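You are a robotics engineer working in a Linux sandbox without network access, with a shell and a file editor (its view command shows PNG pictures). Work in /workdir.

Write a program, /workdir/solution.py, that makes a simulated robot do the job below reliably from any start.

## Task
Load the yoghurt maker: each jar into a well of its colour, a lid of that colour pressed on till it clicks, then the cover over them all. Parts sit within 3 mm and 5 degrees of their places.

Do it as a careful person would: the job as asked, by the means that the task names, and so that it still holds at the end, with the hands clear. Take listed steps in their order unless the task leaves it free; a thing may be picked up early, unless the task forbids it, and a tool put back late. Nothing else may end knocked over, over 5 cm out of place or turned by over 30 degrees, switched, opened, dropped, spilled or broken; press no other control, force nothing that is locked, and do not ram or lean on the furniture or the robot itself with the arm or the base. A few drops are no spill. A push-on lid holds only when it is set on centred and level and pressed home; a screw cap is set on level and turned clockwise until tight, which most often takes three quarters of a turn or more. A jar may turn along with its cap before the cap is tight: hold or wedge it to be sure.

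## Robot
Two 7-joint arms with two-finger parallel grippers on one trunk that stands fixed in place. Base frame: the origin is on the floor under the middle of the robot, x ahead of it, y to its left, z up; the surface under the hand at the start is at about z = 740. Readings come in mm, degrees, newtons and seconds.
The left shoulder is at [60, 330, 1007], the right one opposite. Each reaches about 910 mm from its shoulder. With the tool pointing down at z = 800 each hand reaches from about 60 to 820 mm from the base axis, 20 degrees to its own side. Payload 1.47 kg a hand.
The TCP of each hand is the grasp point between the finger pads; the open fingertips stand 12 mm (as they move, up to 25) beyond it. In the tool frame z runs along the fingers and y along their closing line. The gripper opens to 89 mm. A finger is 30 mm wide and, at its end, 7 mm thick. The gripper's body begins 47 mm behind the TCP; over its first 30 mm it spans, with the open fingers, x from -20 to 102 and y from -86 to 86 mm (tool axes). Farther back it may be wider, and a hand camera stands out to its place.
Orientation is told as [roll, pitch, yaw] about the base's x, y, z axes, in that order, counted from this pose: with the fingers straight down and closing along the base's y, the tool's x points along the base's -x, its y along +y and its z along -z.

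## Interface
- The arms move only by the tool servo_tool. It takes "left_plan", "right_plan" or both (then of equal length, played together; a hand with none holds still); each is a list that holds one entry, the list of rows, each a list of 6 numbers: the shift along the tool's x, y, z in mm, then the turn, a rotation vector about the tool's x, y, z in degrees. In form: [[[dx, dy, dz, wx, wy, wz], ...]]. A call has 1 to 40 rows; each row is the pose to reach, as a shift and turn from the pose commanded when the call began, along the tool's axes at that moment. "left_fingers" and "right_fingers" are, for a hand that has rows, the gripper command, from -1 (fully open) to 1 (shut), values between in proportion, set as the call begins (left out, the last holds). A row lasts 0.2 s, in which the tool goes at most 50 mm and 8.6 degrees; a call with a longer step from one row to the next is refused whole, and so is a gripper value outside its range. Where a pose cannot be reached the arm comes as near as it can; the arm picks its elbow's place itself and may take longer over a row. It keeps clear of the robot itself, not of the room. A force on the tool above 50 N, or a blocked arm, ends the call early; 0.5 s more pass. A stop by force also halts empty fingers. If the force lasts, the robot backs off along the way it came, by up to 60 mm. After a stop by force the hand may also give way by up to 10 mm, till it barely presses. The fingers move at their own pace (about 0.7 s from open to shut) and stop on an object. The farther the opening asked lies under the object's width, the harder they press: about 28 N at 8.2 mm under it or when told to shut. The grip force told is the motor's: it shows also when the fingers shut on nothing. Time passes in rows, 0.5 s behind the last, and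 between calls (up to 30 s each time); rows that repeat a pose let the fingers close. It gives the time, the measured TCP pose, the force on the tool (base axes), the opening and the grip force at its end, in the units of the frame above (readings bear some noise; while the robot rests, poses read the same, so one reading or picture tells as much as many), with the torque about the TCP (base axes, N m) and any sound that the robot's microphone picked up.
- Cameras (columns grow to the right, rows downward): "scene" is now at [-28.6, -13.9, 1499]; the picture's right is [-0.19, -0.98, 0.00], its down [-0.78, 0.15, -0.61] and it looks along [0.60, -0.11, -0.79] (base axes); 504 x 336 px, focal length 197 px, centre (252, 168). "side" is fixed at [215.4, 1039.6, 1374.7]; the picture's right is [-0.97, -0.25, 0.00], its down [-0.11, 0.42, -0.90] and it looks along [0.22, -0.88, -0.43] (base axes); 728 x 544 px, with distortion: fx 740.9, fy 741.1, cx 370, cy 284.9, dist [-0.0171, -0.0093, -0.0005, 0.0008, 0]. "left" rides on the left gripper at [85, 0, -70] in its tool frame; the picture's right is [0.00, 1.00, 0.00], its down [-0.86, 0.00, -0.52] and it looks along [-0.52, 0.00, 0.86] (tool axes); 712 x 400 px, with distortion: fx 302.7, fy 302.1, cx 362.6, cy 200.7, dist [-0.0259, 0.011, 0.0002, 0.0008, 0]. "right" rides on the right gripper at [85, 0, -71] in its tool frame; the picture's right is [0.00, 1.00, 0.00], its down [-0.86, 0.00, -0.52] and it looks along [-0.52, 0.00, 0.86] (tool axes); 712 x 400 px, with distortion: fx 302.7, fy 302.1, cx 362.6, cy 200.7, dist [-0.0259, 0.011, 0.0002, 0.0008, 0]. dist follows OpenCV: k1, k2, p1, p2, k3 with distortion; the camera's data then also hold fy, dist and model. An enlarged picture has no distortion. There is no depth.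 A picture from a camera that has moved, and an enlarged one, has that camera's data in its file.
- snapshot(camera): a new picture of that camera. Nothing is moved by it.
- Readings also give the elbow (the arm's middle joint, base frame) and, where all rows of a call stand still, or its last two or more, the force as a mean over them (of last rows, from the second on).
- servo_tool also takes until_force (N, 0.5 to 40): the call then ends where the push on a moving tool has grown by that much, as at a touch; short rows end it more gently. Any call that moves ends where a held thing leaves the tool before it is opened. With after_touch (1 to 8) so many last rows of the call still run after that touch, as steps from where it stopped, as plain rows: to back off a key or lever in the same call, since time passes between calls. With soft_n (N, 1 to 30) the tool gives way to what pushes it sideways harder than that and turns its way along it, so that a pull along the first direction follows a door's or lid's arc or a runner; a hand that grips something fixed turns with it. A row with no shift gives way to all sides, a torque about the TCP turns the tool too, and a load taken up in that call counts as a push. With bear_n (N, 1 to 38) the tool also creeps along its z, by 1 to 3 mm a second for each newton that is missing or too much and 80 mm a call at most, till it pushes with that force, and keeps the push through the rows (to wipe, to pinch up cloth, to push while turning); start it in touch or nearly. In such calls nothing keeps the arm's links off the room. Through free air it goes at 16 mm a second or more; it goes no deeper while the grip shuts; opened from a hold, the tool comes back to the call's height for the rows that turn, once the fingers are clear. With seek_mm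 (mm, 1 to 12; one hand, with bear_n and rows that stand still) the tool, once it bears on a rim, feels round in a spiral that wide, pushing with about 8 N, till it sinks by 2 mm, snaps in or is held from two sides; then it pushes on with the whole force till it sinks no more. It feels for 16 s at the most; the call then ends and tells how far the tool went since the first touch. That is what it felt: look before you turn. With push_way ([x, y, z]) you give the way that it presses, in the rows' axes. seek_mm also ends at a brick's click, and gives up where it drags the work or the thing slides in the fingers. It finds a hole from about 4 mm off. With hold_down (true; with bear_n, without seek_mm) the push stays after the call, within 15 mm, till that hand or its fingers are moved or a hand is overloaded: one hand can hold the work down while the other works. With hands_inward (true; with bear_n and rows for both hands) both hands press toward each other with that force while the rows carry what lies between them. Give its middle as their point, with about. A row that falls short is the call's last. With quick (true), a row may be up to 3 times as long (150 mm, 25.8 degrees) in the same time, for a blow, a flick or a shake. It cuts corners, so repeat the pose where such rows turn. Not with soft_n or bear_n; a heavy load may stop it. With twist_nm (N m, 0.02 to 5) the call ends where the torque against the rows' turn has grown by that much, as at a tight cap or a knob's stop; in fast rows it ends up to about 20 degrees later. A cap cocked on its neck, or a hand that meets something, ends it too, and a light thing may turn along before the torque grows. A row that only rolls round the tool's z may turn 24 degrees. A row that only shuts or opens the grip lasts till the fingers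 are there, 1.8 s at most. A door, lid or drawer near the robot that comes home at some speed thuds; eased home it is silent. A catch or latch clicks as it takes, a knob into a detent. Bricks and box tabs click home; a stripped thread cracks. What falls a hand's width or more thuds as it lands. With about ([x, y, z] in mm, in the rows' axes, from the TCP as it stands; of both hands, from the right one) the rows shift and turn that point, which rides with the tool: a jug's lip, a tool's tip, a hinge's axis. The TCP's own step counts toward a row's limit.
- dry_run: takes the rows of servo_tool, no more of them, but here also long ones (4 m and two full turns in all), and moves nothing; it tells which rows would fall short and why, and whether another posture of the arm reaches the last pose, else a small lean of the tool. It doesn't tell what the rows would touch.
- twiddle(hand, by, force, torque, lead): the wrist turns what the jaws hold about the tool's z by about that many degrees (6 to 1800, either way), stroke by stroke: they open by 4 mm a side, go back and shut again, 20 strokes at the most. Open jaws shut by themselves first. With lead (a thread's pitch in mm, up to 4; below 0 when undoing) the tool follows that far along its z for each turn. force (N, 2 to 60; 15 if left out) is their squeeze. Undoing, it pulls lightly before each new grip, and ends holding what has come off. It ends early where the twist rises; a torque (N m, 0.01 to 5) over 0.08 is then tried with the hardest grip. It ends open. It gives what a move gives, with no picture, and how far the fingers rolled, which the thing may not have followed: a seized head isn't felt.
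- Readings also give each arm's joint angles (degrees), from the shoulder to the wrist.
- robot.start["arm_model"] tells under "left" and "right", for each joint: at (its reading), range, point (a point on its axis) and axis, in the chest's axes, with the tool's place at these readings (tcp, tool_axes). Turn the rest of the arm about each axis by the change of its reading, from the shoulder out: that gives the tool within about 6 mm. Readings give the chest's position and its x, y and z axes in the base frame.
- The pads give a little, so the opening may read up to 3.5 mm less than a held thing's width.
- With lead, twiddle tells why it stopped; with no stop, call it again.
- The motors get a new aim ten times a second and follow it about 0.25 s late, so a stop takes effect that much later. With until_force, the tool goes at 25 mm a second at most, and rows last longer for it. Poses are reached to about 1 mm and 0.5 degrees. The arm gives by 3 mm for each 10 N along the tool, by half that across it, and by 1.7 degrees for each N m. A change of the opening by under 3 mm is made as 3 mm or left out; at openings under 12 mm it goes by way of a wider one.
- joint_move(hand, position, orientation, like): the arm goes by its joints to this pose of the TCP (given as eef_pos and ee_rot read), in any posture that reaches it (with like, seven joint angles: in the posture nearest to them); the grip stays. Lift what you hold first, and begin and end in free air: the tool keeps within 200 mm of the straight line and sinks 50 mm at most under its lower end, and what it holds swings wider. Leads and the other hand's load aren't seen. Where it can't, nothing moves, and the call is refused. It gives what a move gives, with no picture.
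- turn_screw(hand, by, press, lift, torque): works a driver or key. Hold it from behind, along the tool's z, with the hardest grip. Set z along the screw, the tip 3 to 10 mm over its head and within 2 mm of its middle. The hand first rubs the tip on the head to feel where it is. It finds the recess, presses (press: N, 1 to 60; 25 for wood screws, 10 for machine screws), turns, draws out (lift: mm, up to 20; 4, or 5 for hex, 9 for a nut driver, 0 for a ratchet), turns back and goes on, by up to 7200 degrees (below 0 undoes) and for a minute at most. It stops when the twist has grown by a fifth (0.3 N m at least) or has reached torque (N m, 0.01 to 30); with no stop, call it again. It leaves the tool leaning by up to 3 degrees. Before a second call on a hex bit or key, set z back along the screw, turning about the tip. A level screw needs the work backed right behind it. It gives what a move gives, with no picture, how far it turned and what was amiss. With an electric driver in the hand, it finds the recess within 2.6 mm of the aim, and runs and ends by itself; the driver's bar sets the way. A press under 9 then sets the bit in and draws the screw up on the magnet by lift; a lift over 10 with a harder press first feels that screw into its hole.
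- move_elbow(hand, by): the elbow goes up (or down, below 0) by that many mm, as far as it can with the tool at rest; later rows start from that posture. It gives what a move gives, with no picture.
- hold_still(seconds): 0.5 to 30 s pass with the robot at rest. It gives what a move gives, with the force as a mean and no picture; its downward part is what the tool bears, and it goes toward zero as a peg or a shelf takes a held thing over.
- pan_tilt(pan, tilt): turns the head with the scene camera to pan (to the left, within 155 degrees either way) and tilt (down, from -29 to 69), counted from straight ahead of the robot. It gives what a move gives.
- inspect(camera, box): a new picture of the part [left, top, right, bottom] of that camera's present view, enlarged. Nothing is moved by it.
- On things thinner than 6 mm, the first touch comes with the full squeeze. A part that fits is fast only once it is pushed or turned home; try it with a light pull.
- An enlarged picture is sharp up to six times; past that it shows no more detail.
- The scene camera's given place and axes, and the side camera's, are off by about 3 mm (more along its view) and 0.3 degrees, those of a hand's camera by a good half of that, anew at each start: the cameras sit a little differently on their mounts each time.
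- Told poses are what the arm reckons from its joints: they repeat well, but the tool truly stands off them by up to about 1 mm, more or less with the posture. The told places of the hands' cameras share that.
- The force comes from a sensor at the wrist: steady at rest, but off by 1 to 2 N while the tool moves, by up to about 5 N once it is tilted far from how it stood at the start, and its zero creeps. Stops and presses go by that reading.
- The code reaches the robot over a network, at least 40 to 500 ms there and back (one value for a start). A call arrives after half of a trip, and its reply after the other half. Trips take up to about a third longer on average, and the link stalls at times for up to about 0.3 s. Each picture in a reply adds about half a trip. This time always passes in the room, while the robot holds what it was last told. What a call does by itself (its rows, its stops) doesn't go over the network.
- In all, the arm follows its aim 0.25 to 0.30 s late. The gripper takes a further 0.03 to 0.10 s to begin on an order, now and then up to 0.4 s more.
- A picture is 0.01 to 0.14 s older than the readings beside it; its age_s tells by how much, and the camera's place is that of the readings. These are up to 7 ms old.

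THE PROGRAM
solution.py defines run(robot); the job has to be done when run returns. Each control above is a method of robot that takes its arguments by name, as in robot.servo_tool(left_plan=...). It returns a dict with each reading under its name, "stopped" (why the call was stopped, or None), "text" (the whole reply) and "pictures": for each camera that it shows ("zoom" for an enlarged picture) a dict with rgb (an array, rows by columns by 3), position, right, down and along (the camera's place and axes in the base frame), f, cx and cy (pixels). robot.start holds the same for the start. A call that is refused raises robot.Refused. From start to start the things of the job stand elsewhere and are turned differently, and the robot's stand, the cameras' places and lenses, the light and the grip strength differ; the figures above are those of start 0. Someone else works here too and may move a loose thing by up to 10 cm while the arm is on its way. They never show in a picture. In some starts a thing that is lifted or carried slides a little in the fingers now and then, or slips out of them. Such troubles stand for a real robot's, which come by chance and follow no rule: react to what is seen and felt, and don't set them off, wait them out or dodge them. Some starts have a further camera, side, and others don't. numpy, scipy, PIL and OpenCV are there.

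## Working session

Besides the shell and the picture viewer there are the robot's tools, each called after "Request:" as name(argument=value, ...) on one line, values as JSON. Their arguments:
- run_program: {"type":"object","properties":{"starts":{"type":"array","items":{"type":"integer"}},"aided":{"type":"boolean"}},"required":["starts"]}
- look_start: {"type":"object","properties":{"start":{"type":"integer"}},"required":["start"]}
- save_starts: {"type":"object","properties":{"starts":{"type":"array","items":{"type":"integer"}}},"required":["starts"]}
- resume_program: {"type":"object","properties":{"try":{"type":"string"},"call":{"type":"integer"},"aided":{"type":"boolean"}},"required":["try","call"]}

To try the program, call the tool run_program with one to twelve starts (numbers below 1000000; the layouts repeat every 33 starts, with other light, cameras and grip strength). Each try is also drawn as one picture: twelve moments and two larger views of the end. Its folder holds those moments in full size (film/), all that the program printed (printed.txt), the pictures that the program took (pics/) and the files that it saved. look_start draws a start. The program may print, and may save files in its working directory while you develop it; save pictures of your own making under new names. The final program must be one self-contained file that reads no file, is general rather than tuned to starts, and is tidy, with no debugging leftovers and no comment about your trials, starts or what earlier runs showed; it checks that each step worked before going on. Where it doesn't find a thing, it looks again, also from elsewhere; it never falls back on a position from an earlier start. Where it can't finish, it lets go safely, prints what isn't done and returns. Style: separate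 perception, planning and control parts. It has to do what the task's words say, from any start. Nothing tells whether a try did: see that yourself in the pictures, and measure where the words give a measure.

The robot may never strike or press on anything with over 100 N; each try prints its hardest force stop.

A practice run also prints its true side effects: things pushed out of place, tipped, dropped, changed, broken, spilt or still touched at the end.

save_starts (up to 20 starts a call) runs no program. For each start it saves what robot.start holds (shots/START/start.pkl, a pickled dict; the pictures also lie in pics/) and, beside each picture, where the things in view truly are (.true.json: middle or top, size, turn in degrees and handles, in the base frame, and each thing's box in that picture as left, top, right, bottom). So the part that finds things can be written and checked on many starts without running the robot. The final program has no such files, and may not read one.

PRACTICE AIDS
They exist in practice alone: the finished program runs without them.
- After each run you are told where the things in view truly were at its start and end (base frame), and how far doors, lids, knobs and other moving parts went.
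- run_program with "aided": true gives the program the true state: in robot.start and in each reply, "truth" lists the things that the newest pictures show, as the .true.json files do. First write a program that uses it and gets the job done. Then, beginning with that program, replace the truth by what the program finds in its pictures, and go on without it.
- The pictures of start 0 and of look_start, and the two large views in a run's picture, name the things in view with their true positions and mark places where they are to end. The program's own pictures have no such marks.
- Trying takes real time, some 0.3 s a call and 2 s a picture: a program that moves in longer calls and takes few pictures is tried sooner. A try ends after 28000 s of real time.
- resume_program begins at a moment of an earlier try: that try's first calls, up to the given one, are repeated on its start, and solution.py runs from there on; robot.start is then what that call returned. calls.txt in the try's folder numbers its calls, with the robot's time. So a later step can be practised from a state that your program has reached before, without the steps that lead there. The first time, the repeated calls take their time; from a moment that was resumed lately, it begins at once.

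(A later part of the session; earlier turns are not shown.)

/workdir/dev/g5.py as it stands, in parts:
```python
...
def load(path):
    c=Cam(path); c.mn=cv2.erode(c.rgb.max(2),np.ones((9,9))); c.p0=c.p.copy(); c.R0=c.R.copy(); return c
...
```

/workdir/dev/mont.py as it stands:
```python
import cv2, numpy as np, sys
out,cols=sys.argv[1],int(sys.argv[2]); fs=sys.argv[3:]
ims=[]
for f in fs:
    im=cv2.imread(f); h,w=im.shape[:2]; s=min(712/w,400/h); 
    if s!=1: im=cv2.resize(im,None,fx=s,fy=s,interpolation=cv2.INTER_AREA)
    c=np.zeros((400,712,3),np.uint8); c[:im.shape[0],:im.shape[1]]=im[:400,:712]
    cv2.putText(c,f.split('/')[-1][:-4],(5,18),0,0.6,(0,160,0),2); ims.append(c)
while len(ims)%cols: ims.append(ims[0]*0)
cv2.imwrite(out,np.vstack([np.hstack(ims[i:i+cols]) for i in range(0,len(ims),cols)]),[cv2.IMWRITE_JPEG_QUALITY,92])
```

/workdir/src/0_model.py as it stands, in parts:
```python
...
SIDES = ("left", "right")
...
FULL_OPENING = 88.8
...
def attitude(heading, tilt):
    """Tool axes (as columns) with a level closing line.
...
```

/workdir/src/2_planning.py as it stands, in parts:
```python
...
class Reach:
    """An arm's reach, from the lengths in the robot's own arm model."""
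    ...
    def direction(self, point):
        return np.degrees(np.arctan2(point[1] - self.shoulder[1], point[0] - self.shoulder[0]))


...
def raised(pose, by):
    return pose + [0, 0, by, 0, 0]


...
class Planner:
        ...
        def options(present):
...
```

```bash
cd /workdir; python3 dev/mont.py dev/t.jpg 2 runs/006_start0/pics/{016_left,030_left,035_left,041_left,050_left,060_left,065_left,080_left}.png
```

```text
(no output)
```

View /workdir/dev/t.jpg

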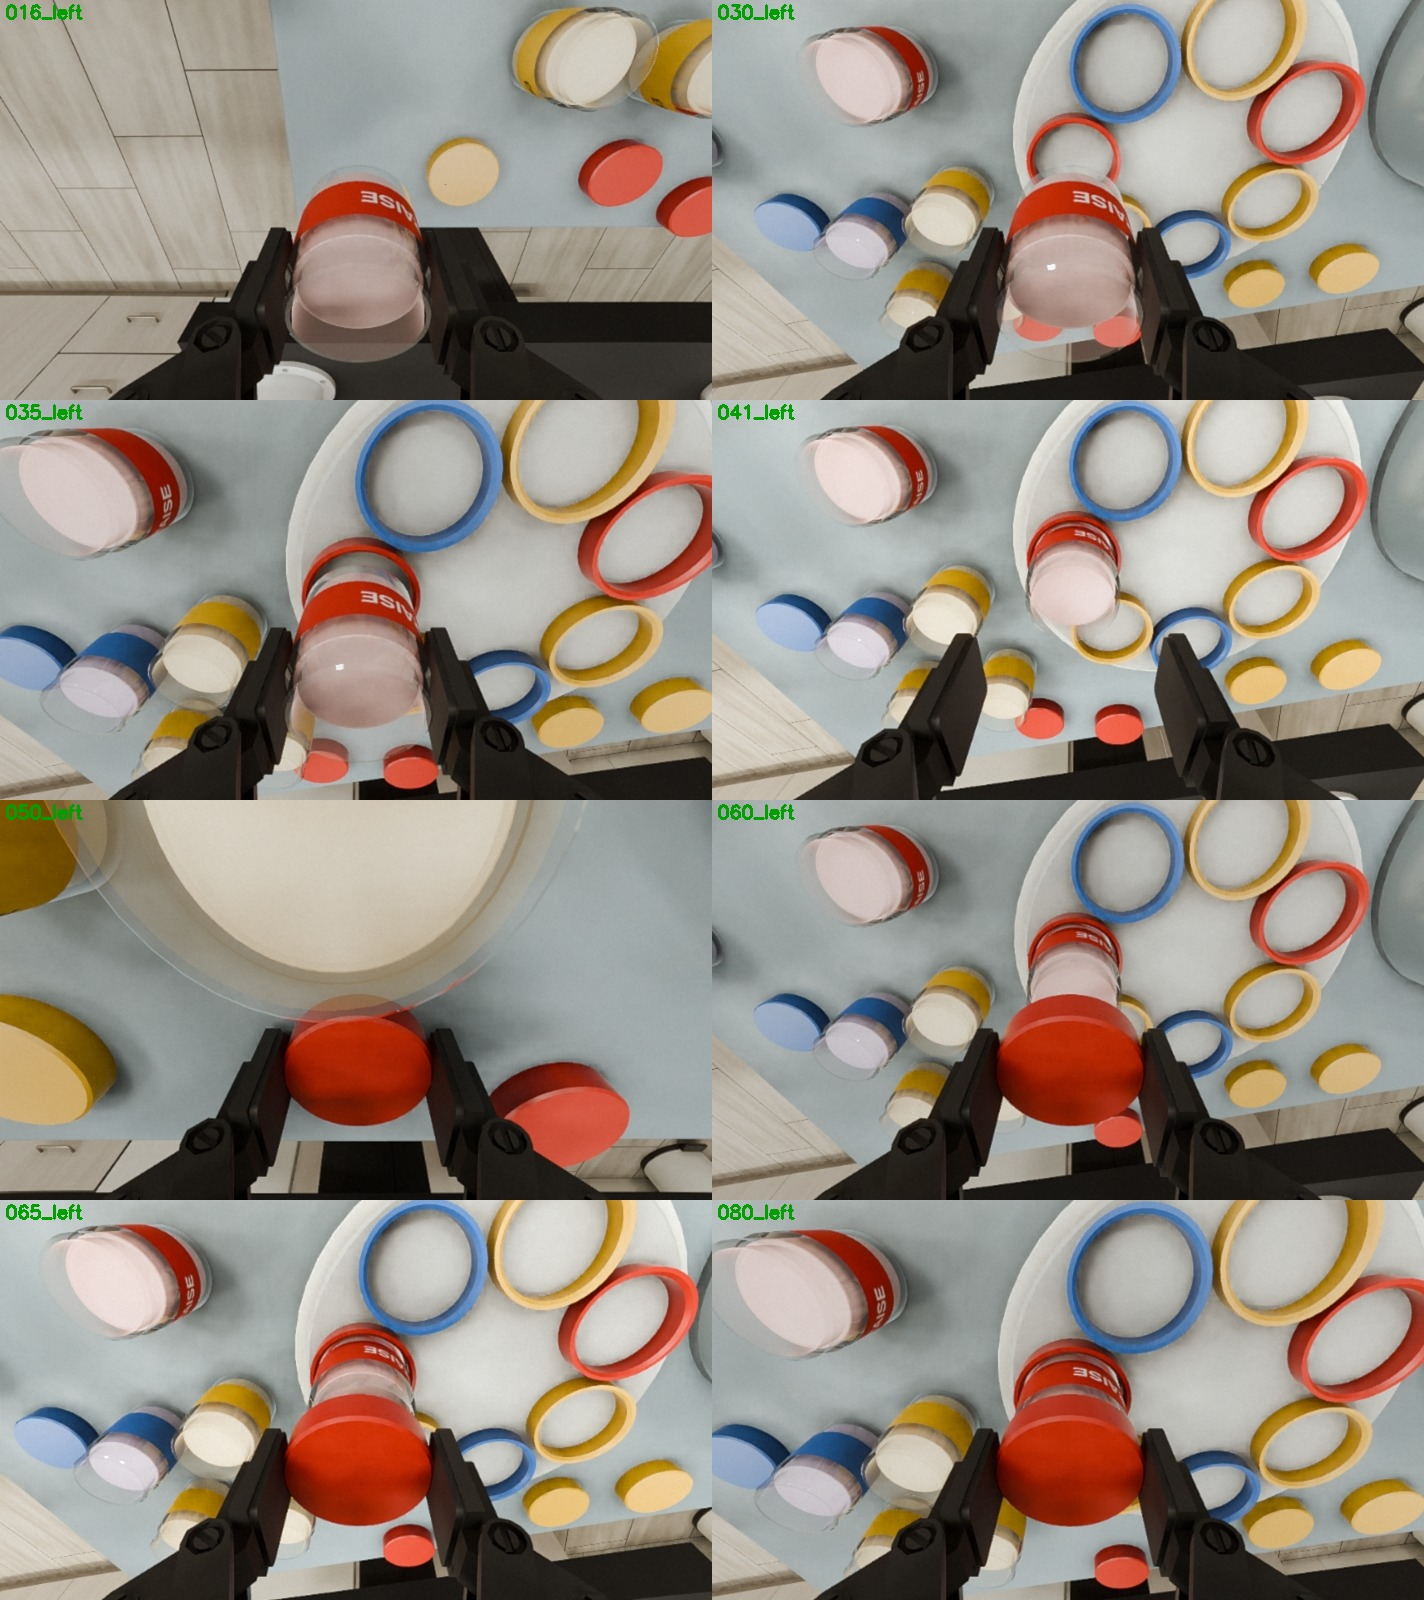

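```bash
cd /workdir; head -c 1500 runs/006_start0/calls.txt; echo; ls runs/006_start0; grep -o "stopped in row.*" runs/00[467]*/printed.txt | cut -c1-420 | sort | uniq | head -5; python3 - <<'E'
import pickle,numpy as np
np.set_printoptions(precision=1,suppress=True,linewidth=200)
A=[]
for n in range(33):
    s=pickle.load(open(f'shots/{n}/start.pkl','rb'))
    A.append(np.r_[s['left_eef_pos'],s['left_ee_rot'],s['left_joint angles'][6],s['right_eef_pos'],s['right_ee_rot'],s['right_joint angles'][6]])
A=np.array(A); print(A.min(0)); print(A.max(0))
print(s.keys()); print({k:(v if k!='rgb' else v.shape) for k,v in s['pictures']['left'].items()})
print(s['arm_model']['left']['range'])
E
```

```text
1 3.2 s servo_tool
2 6.4 s servo_tool
3 9.6 s servo_tool
4 12.8 s servo_tool
5 13.8 s servo_tool
6 14.7 s servo_tool
7 15.5 s servo_tool
8 16.9 s servo_tool
9 17.7 s servo_tool
10 18.5 s servo_tool
11 20.5 s servo_tool
12 22.3 s servo_tool
13 22.4 s snapshot
14 24.6 s servo_tool
15 27.8 s servo_tool
16 30.2 s servo_tool
17 30.3 s snapshot
18 30.4 s inspect
19 34.2 s servo_tool
20 34.3 s snapshot
21 34.4 s inspect
22 36.8 s servo_tool
23 41.0 s servo_tool
24 41.1 s snapshot
25 42.1 s servo_tool
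26 42.9 s servo_tool
27 43.8 s servo_tool
28 43.8 s snapshot
29 47.3 s servo_tool
30 47.4 s snapshot
31 49.2 s servo_tool
32 50.8 s servo_tool
33 50.9 s snapshot
34 52.9 s servo_tool
35 54.1 s servo_tool
36 54.9 s servo_tool
37 55.7 s servo_tool
38 57.0 s servo_tool
39 59.0 s servo_tool
40 59.1 s snapshot
41 60.8 s servo_tool
42 64.6 s servo_tool
43 67.7 s servo_tool
44 67.8 s snapshot
45 67.9 s inspect
46 71.1 s servo_tool
47 75.3 s servo_tool
48 75.3 s snapshot
49 77.0 s servo_tool
50 78.6 s servo_tool
51 79.4 s servo_tool
52 79.5 s snapshot
53 84.8 s servo_tool
54 84.9 s snapshot
55 86.3 s servo_tool
56 87.8 s servo_tool
57 89.2 s servo_tool
58 90.5 s servo_tool
59 92.0 s servo_tool
60 93.4 s servo_tool
61 94.8 s servo_tool
62 96.2 s servo_tool
63 97.6 s servo_tool
64 97.7 s snapshot
65 99.9 s servo_tool
66 101.5 s servo_tool
67 101.6 s snapshot
68 104.8 s servo_tool
69 108.2 s servo_tool
70 108.2 s snapshot
71 109.5 s servo_tool
72 110.2 s servo_tool
73 111.0 s servo_tool
74 111.1 s
calls.txt
film
film.png
pics
printed.txt
solution.py
runs/006_start0/printed.txt:stopped in row 14 (left hand): the force on the tool changed by as much as was asked; the commanded pose now l']
runs/006_start0/printed.txt:stopped in row 16 (right hand): the force on the tool changed by as much as was asked; the commanded pose now ']
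runs/006_start0/printed.txt:stopped in row 24 (left hand): the force on the tool changed by as much as was asked; the commanded pose now l']
runs/006_start0/printed.txt:stopped in row 9 (right hand): the force on the tool changed by as much as was asked; the commanded pose now l']
runs/007_start0/printed.txt:stopped in row 6 (left hand): it sank and bears again, or is held from two sides; the commanded pose is now the measured one']
[ 346.7   72.2  991.1   -0.3   -0.1   -0.1 -155.7  363.8 -404.3  992.7   -0.2   -0.1   -0.2 -156.5]
[ 490.   534.9 1101.     0.1    0.1    0.4  149.6  585.8 -111.2 1100.9    0.1    0.     0.1  160.1]
dict_keys(['stopped', 'text', 'time_s', 'left_eef_pos', 'left_ee_rot', 'left_force', 'left_moment', 'left_opening', 'left_grip_force', 'left_joint angles', 'left_elbow', 'right_eef_pos', 'right_ee_rot', 'right_force', 'right_moment', 'right_opening', 'right_grip_force', 'right_joint angles', 'right_elbow', 'chest position', 'chest axes', 'head pan, tilt', 'pictures', 'arm_model'])
{'position': array([ 351.4,  154.1, 1064.8]), 'right': array([-0.,  1., -0.]), 'down': array([0.9, 0. , 0.5]), 'along': array([ 0.5, -0. , -0.9]), 'f': 302.7, 'cx': 362.6, 'cy': 200.7, 'fy': 302.1, 'dist': array([-0.,  0.,  0.,  0.,  0.]), 'model': 'radial', 'age_s': 0.093, 'rgb': (400, 712, 3)}
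[[-175.0, 175.0], [-116.0, 118.0], [-175.0, 175.0], [-3.0, 181.0], [-175.0, 175.0], [-95.0, 178.0], [-175.0, 175.0]]
```

```bash
cd /workdir; cat > src/3a_arm.py <<'E'


# ======================================================================================
# Control: moving the arms, and checking each step
# ======================================================================================

BRISK, GENTLE, CAREFUL, CREEP = (40.0, 7.5), (24.0, 5.5), (5.0, 2.0), (1.5, 1.0)   # mm, degrees a row
MAX_ROWS, MAX_TURN = 40, 120.0       # of one call


class Setback(Exception):
    """A step did not go as planned; the table has to be looked over again."""


class Arm:
    """One arm and its camera. Rows count from the commanded pose, so that is tracked."""

    def __init__(self, robot, side):
        self.robot, self.side = robot, side
        self.mirror = 1 if side == "left" else -1
        self.reach = Reach(robot.start["arm_model"][side], np.array(robot.start["chest position"]))
        self.read(robot.start)
        self.aim_position, self.aim_axes, self.free_moves = self.position, self.axes, 0
        self.heading = (self.reach.direction(self.position)
                        + self.mirror * robot.start[f"{side}_joint angles"][6])
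        self.camera_shift = np.zeros(3)

    def read(self, reply):
        self.position = np.array(reply[f"{self.side}_eef_pos"], float)
        turned = Rotation.from_euler("xyz", reply[f"{self.side}_ee_rot"], degrees=True)
        self.axes = turned.as_matrix() @ np.diag([-1.0, 1.0, -1.0])
        self.force = np.array(reply[f"{self.side}_force"], float)
        self.opening = reply[f"{self.side}_opening"]
        self.report = reply["text"]

    @property
    def pose(self):
        """The commanded pose; its heading counts on past a half turn, as the wrist does."""
        x, y, z = self.aim_axes.T
        heading = np.degrees(np.arctan2(y[0], -y[1]))
        heading = self.heading + (heading - self.heading + 180) % 360 - 180
        return np.array([*self.aim_position, heading, np.degrees(np.arctan2(x[2], -z[2]))])

    def calls(self, poses, pace):
        """The way through these poses, cut into rows and those into calls."""
        last, rows = self.pose, []
        for pose in poses:
            steps = max(np.linalg.norm(pose[:3] - last[:3]) / pace[0],
                        np.linalg.norm(pose[3:] - last[3:]) / pace[1])
            if steps > 0.02 or not rows:
                rows += [*rows[-1:], *np.linspace(last, pose, int(steps) + 2)[1:]]
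            last = pose
        start, call = self.pose, []
        for row in rows:
            if len(call) == MAX_ROWS or abs(row[3] - start[3]) > MAX_TURN:
                yield call
                start, call = call[-1], []
            call.append(row)
        yield call

    def rows(self, poses):
        poses = np.array(poses)
        turns = Rotation.from_matrix(self.aim_axes.T @ attitude(poses[:, 3], poses[:, 4]))
        return np.hstack([(poses[:, :3] - self.aim_position) @ self.aim_axes,
                          turns.as_rotvec(degrees=True)]).tolist()

    def send(self, poses, opening=None, bearing=False, **options):
        """One servo call; returns why it was stopped, or None."""
        options[f"{self.side}_plan"] = [self.rows(poses)]
        if opening is not None:
            options[f"{self.side}_fingers"] = float(np.clip(1 - 2 * opening / FULL_OPENING, -1, 1))
        reply = self.robot.servo_tool(**options)
        self.read(reply)
        last = poses[-1]
        self.aim_position, self.aim_axes, self.heading = last[:3], attitude(*last[3:]), last[3]
        if reply["stopped"]:
            self.free_moves = 0
        if reply["stopped"] or not bearing:
            # Poses are reached with some scatter: their running mean tells the commanded pose.
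            self.free_moves += 1
            share = 1 / min(self.free_moves, 6)
            if np.linalg.norm(self.position - self.aim_position) > 2.5:
                share = 1
            slip = Rotation.from_matrix(self.axes @ self.aim_axes.T).as_rotvec()
            self.aim_position = self.aim_position + share * (self.position - self.aim_position)
            self.aim_axes = Rotation.from_rotvec(share * slip).as_matrix() @ self.aim_axes
        return reply["stopped"]

    def move(self, poses, pace, opening=None, **options):
        """Go through the poses; returns why the arm stopped early, or None."""
        for call in self.calls(poses, pace):
            stopped = self.send(call, opening, **options)
            if stopped:
                return stopped
        return None
E
cat > dev/rec.py <<'E'


import pickle, time
class Recorder:
    """Development only: logs every reply (pictures without pixels)."""
    def __init__(self, robot):
        self.robot, self.start, self.log = robot, robot.start, []
        self.Refused = robot.Refused
        self.keep('start', {}, robot.start)
    def keep(self, name, kw, reply):
        r = dict(reply)
        r['pictures'] = {c: {k: v for k, v in p.items() if k != 'rgb'} for c, p in reply.get('pictures', {}).items()}
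        self.log.append((name, kw, r))
    def __getattr__(self, name):
        def call(**kw):
            reply = getattr(self.robot, name)(**kw)
            self.keep(name, kw, reply)
            return reply
        return call
    def note(self, *what):
        self.log.append(('note', {}, what))
    def save(self):
        pickle.dump(self.log, open('log.pkl', 'wb'))
E
cat > dev/exp_survey.py <<'E'

def run(robot):
    robot = Recorder(robot)
    arms = {s: Arm(robot, s) for s in SIDES}
    for a in arms.values():
        up = raised(a.pose, max(0, 1075 - a.pose[2]))
        park = np.array([*(a.reach.shoulder + [300, 90 * a.mirror, 70]), 0, 0])
        st = a.move([up, park], BRISK)
        if st: print(a.side, st)
    for side, ys in (('left', (260, 20, 140)), ('right', (-460, -220, -320))):
        a = arms[side]
        for x, y, tilt in zip((600, 600, 470), ys, (38, 38, 20)):
            goal = np.array([x, y, 1070, 0, tilt])
            st = a.move([goal], BRISK)
            q = robot.log[-1][2][side + '_joint angles']
            if st or np.linalg.norm(a.position - goal[:3]) > 2 or q[5] < 15: print(side, goal, st, a.position, q)
            robot.snapshot(camera=side)
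        a.move([np.array([*(a.reach.shoulder + [300, 90 * a.mirror, 70]), 0, 0])], BRISK)
    robot.snapshot(camera='scene')
    robot.save()
E
cat src/0_model.py src/2_planning.py src/3a_arm.py dev/rec.py dev/exp_survey.py > solution.py
```

```text
(no output)
```

Request:
run_program(starts=[13,2], aided=true)

```text
start 13: the program ran to its end; ended at 37 s after 19 calls; force stops 0; side effects: none; picture: runs/008_start13/film.png
truly, at the start (base frame, mm): yoghurt maker middle [730.0, -90.0, 765.0], turned -90.0 degrees; blueberry yoghurt jar middle [728.0, 89.0, 772.0], turned 99.0 degrees; maple yoghurt jar middle [768.0, 178.0, 772.0], turned -125.0 degrees; strawberry yoghurt jar middle [742.0, 315.0, 772.0], turned -38.0 degrees; maple yoghurt jar middle [613.0, 84.0, 772.0], turned 44.0 degrees; blueberry yoghurt jar middle [820.0, 260.0, 772.0], turned -90.0 degrees; strawberry yoghurt jar middle [661.0, 268.0, 772.0], turned 0.0 degrees; maple yoghurt jar middle [670.0, 172.0, 772.0], turned -115.0 degrees; yoghurt maker cover middle [817.0, -372.0, 796.0], turned -85.0 degrees; blue jar lid middle [565.0, -13.0, 747.0], turned -1.0 degrees; yellow jar lid middle [631.0, -401.0, 747.0], turned 104.0 degrees; red jar lid middle [565.0, -87.0, 747.0], turned -3.0 degrees; yellow jar lid middle [562.0, 165.0, 747.0], turned 0.0 degrees; blue jar lid middle [611.0, -266.0, 747.0], turned 144.0 degrees; red jar lid middle [506.0, 245.0, 747.0], turned -159.0 degrees; yellow jar lid middle [549.0, -177.0, 747.0], turned -12.0 degrees
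truly, at the end (base frame, mm): yoghurt maker middle [730.0, -90.0, 765.0], turned -90.0 degrees; blueberry yoghurt jar middle [728.0, 89.0, 772.0], turned 99.0 degrees; maple yoghurt jar middle [768.0, 178.0, 772.0], turned -125.0 degrees; strawberry yoghurt jar middle [742.0, 315.0, 772.0], turned -38.0 degrees; maple yoghurt jar middle [613.0, 84.0, 772.0], turned 44.0 degrees; blueberry yoghurt jar middle [820.0, 260.0, 772.0], turned -90.0 degrees; strawberry yoghurt jar middle [661.0, 268.0, 772.0], turned 0.0 degrees; maple yoghurt jar middle [670.0, 172.0, 772.0], turned -115.0 degrees; yoghurt maker cover middle [817.0, -372.0, 796.0], turned -85.0 degrees; blue jar lid middle [565.0, -13.0, 747.0], turned -1.0 degrees; yellow jar lid middle [631.0, -401.0, 747.0], turned 104.0 degrees; red jar lid middle [565.0, -87.0, 747.0], turned -3.0 degrees; yellow jar lid middle [562.0, 165.0, 747.0], turned 0.0 degrees; blue jar lid middle [611.0, -266.0, 747.0], turned 144.0 degrees; red jar lid middle [506.0, 245.0, 747.0], turned -159.0 degrees; yellow jar lid middle [549.0, -177.0, 747.0], turned -12.0 degrees

start 2: the program ran to its end; ended at 37 s after 19 calls; force stops 0; side effects: none; picture: runs/008_start2/film.png
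truly, at the start (base frame, mm): yoghurt maker middle [639.0, -189.0, 765.0], turned -90.0 degrees; blueberry yoghurt jar middle [449.0, 146.0, 772.0], turned -6.0 degrees; maple yoghurt jar middle [731.0, -11.0, 772.0], turned -16.0 degrees; strawberry yoghurt jar middle [522.0, 176.0, 772.0], turned 99.0 degrees; maple yoghurt jar middle [631.0, -28.0, 772.0], turned -88.0 degrees; blueberry yoghurt jar middle [717.0, 181.0, 772.0], turned 106.0 degrees; strawberry yoghurt jar middle [641.0, 79.0, 772.0], turned 163.0 degrees; maple yoghurt jar middle [639.0, 165.0, 772.0], turned 96.0 degrees; yoghurt maker cover middle [690.0, -459.0, 796.0], turned -81.0 degrees; blue jar lid middle [440.0, -51.0, 747.0], turned 1.0 degrees; yellow jar lid middle [456.0, -404.0, 747.0], turned 103.0 degrees; red jar lid middle [449.0, -177.0, 747.0], turned -24.0 degrees; yellow jar lid middle [536.0, 82.0, 747.0], turned -152.0 degrees; blue jar lid middle [474.0, -516.0, 747.0], turned -109.0 degrees; red jar lid middle [524.0, -16.0, 747.0], turned -141.0 degrees; yellow jar lid middle [442.0, -288.0, 747.0], turned 3.0 degrees
truly, at the end (base frame, mm): yoghurt maker middle [639.0, -189.0, 765.0], turned -90.0 degrees; blueberry yoghurt jar middle [449.0, 146.0, 772.0], turned -6.0 degrees; maple yoghurt jar middle [731.0, -11.0, 772.0], turned -16.0 degrees; strawberry yoghurt jar middle [522.0, 176.0, 772.0], turned 99.0 degrees; maple yoghurt jar middle [631.0, -28.0, 772.0], turned -88.0 degrees; blueberry yoghurt jar middle [717.0, 181.0, 772.0], turned 106.0 degrees; strawberry yoghurt jar middle [641.0, 79.0, 772.0], turned 163.0 degrees; maple yoghurt jar middle [639.0, 165.0, 772.0], turned 96.0 degrees; yoghurt maker cover middle [690.0, -459.0, 796.0], turned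 -81.0 degrees; blue jar lid middle [440.0, -51.0, 747.0], turned 1.0 degrees; yellow jar lid middle [456.0, -404.0, 747.0], turned 103.0 degrees; red jar lid middle [449.0, -177.0, 747.0], turned -24.0 degrees; yellow jar lid middle [536.0, 82.0, 747.0], turned -152.0 degrees; blue jar lid middle [474.0, -516.0, 747.0], turned -109.0 degrees; red jar lid middle [524.0, -16.0, 747.0], turned -141.0 degrees; yellow jar lid middle [442.0, -288.0, 747.0], turned 3.0 degrees
```

```bash
cd /workdir; ls runs/008_start13 runs/008_start13/pics; python3 dev/mont.py dev/t.jpg 2 $(ls runs/008_start13/pics/*.png | grep -v 000_); python3 - <<'E'
import pickle
L=pickle.load(open('runs/008_start13/log.pkl','rb'))
for n,k,r in L:
    if n=='servo_tool':
        h='left' if 'left_plan' in k else 'right'
        print(h,len(k[h+'_plan'][0]),r[h+'_eef_pos'],r[h+'_ee_rot'],r[h+'_joint angles'])
E
```

```text
runs/008_start13:
calls.txt
film
film.png
log.pkl
pics
printed.txt
solution.py

runs/008_start13/pics:
000_left.json
000_left.png
000_right.json
000_right.png
000_scene.json
000_scene.png
000_side.json
000_side.png
008_left.json
008_left.png
011_left.json
011_left.png
013_left.json
013_left.png
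017_right.json
017_right.png
020_right.json
020_right.png
022_right.json
022_right.png
025_scene.json
025_scene.png
left 18 [371.9, 359.8, 1081.0] [0.0, 0.2, 119.8] [25.3, -35.5, -21.8, 127.2, -12.3, 86.2, -52.1]
left 8 [360.5, 419.6, 1077.4] [-0.2, -0.2, -179.8] [7.0, -33.8, -16.9, 127.8, -9.5, 85.1, -6.1]
right 18 [362.9, -314.9, 1078.8] [-0.1, 0.1, -115.1] [25.5, -35.8, -16.0, 128.9, -9.2, 85.9, -51.8]
right 9 [359.9, -420.7, 1077.3] [-0.1, -0.2, 179.8] [4.5, -33.5, -15.4, 127.9, -8.4, 84.9, -7.4]
left 8 [600.1, 260.3, 1069.4] [-0.1, 37.9, -179.9] [10.5, -11.3, -2.2, 128.0, -12.7, 26.3, 17.8]
left 7 [601.2, 21.3, 1070.4] [-0.1, 38.0, -179.9] [19.0, 6.8, 16.9, 104.8, -35.8, 41.7, 56.9]
left 5 [469.3, 139.9, 1069.8] [0.2, 20.0, 179.8] [20.8, -19.5, 7.0, 125.6, -8.0, 56.1, 31.1]
left 8 [359.4, 419.9, 1077.1] [0.1, 0.3, -179.7] [10.0, -35.0, -19.2, 128.3, -10.7, 85.0, -4.7]
right 7 [600.0, -460.3, 1070.0] [0.3, 37.7, -179.7] [13.0, -10.0, -27.2, 125.1, 10.1, 27.5, -23.1]
right 7 [600.4, -220.4, 1071.3] [0.4, 38.0, -179.9] [10.8, -9.8, 2.1, 125.9, -17.1, 27.7, 25.6]
right 5 [469.9, -320.1, 1069.3] [-0.1, 20.6, 180.0] [13.4, -30.0, -9.6, 134.5, -7.5, 54.7, 7.4]
right 4 [359.8, -419.7, 1076.6] [0.0, 0.4, -180.0] [8.2, -34.7, -17.8, 128.4, -10.1, 84.7, -5.7]
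```

View /workdir/dev/t.jpg

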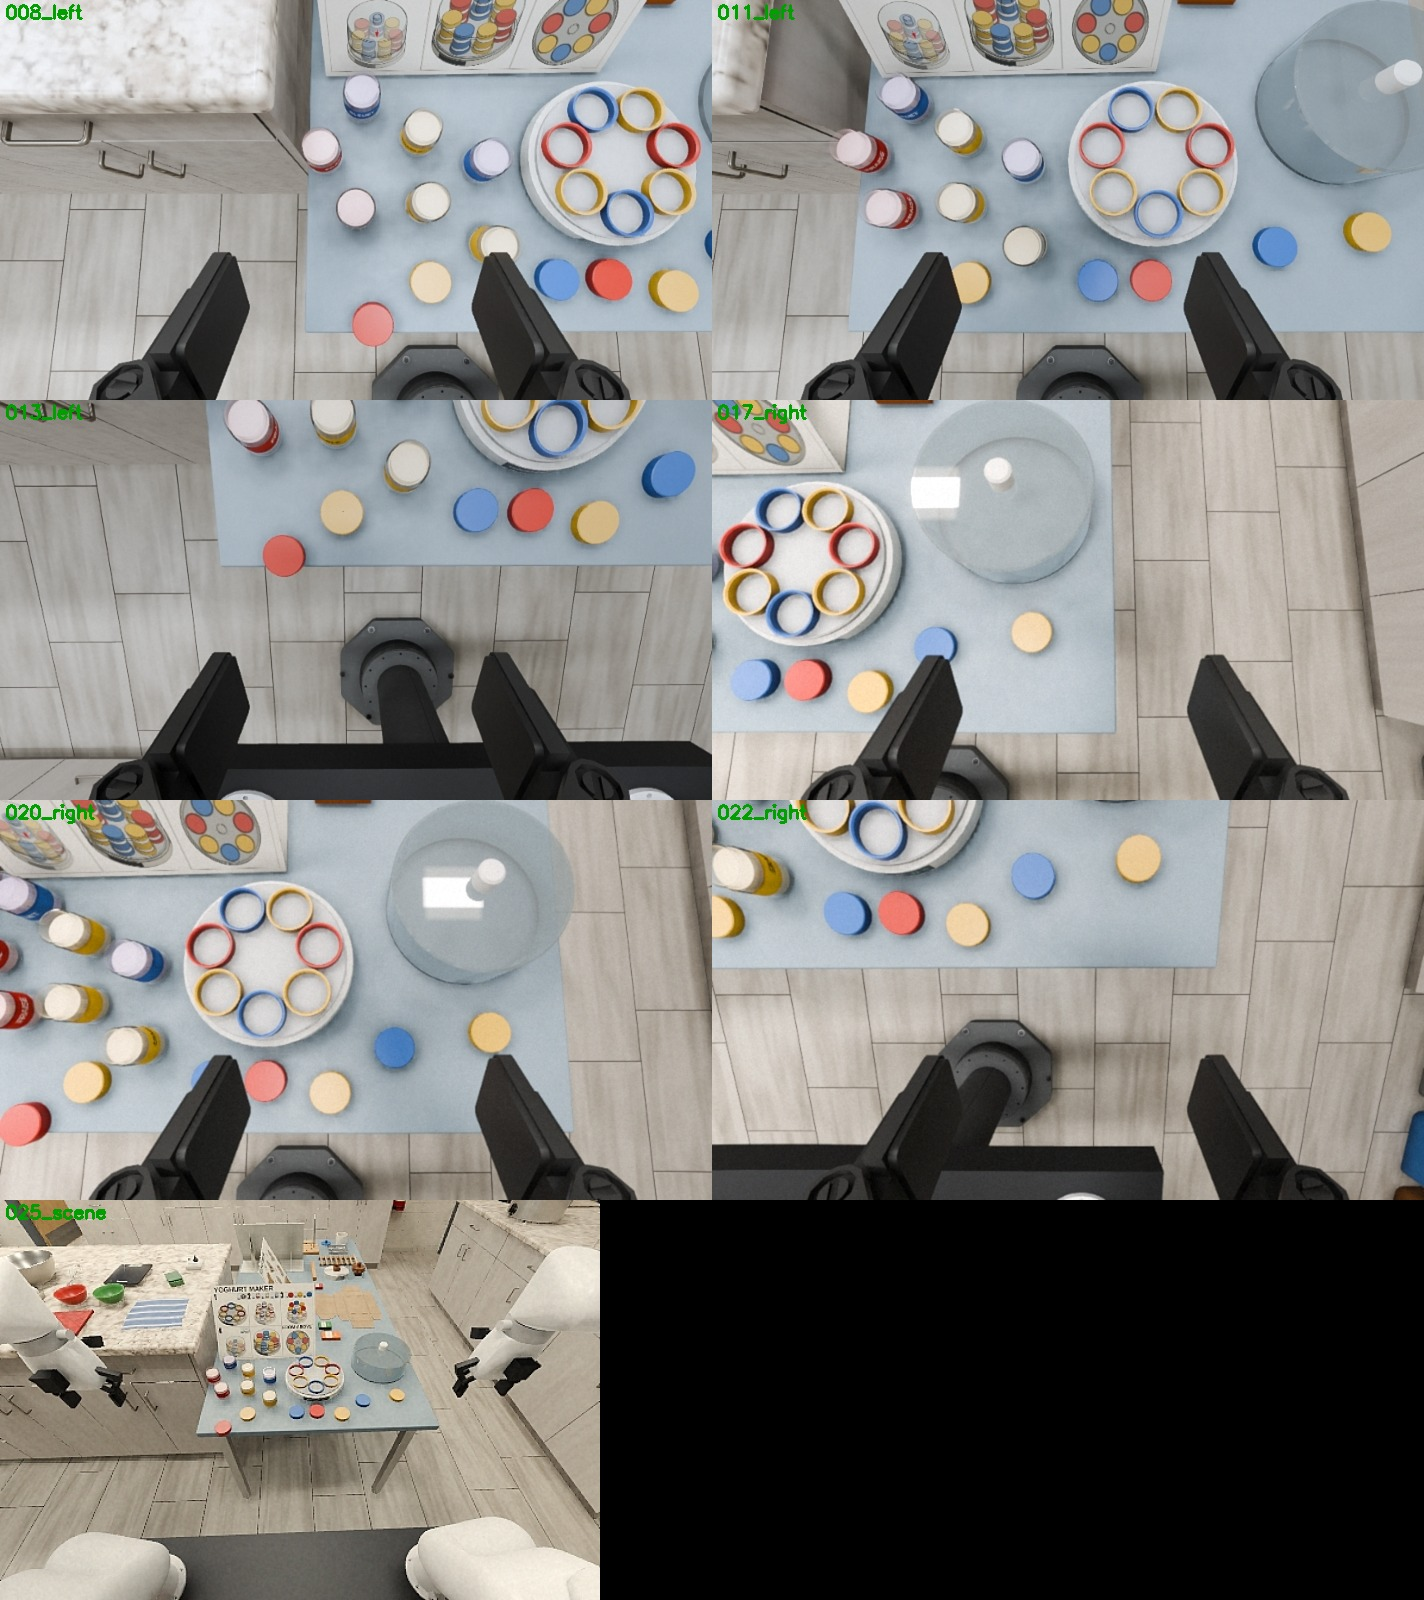

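```bash
cd /workdir; cat > dev/exp_survey.py <<'E'
SURVEY = {"left": [(620, 300, 40), (620, 190, 40), (620, 10, 40), (520, 0, 20), (520, 210, 20)],
          "right": [(620, -450, 40), (620, -210, 40), (520, -200, 20), (520, -430, 20)]}
def run(robot):
    robot = Recorder(robot)
    arms = {s: Arm(robot, s) for s in SIDES}
    for a in arms.values():
        up = raised(a.pose, max(0, 1075 - a.pose[2]))
        park = np.array([*(a.reach.shoulder + [300, 90 * a.mirror, 70]), 0, 0])
        st = a.move([up, park], BRISK)
        if st: print(a.side, st)
    for side in SIDES:
        a = arms[side]
        for x, y, tilt in SURVEY[side]:
            goal = np.array([x, y, 1075, 0, tilt])
            st = a.move([goal], BRISK)
            q = robot.log[-1][2][side + '_joint angles']
            if st or np.linalg.norm(a.position - goal[:3]) > 2.5 or q[5] < 15: print(side, goal, st, a.position, q)
            robot.snapshot(camera=side)
        a.move([np.array([*(a.reach.shoulder + [300, 90 * a.mirror, 70]), 0, 0])], BRISK)
    robot.snapshot(camera='scene')
    robot.save()
E
cat src/0_model.py src/2_planning.py src/3a_arm.py dev/rec.py dev/exp_survey.py > solution.py
```

```text
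(no output)
```

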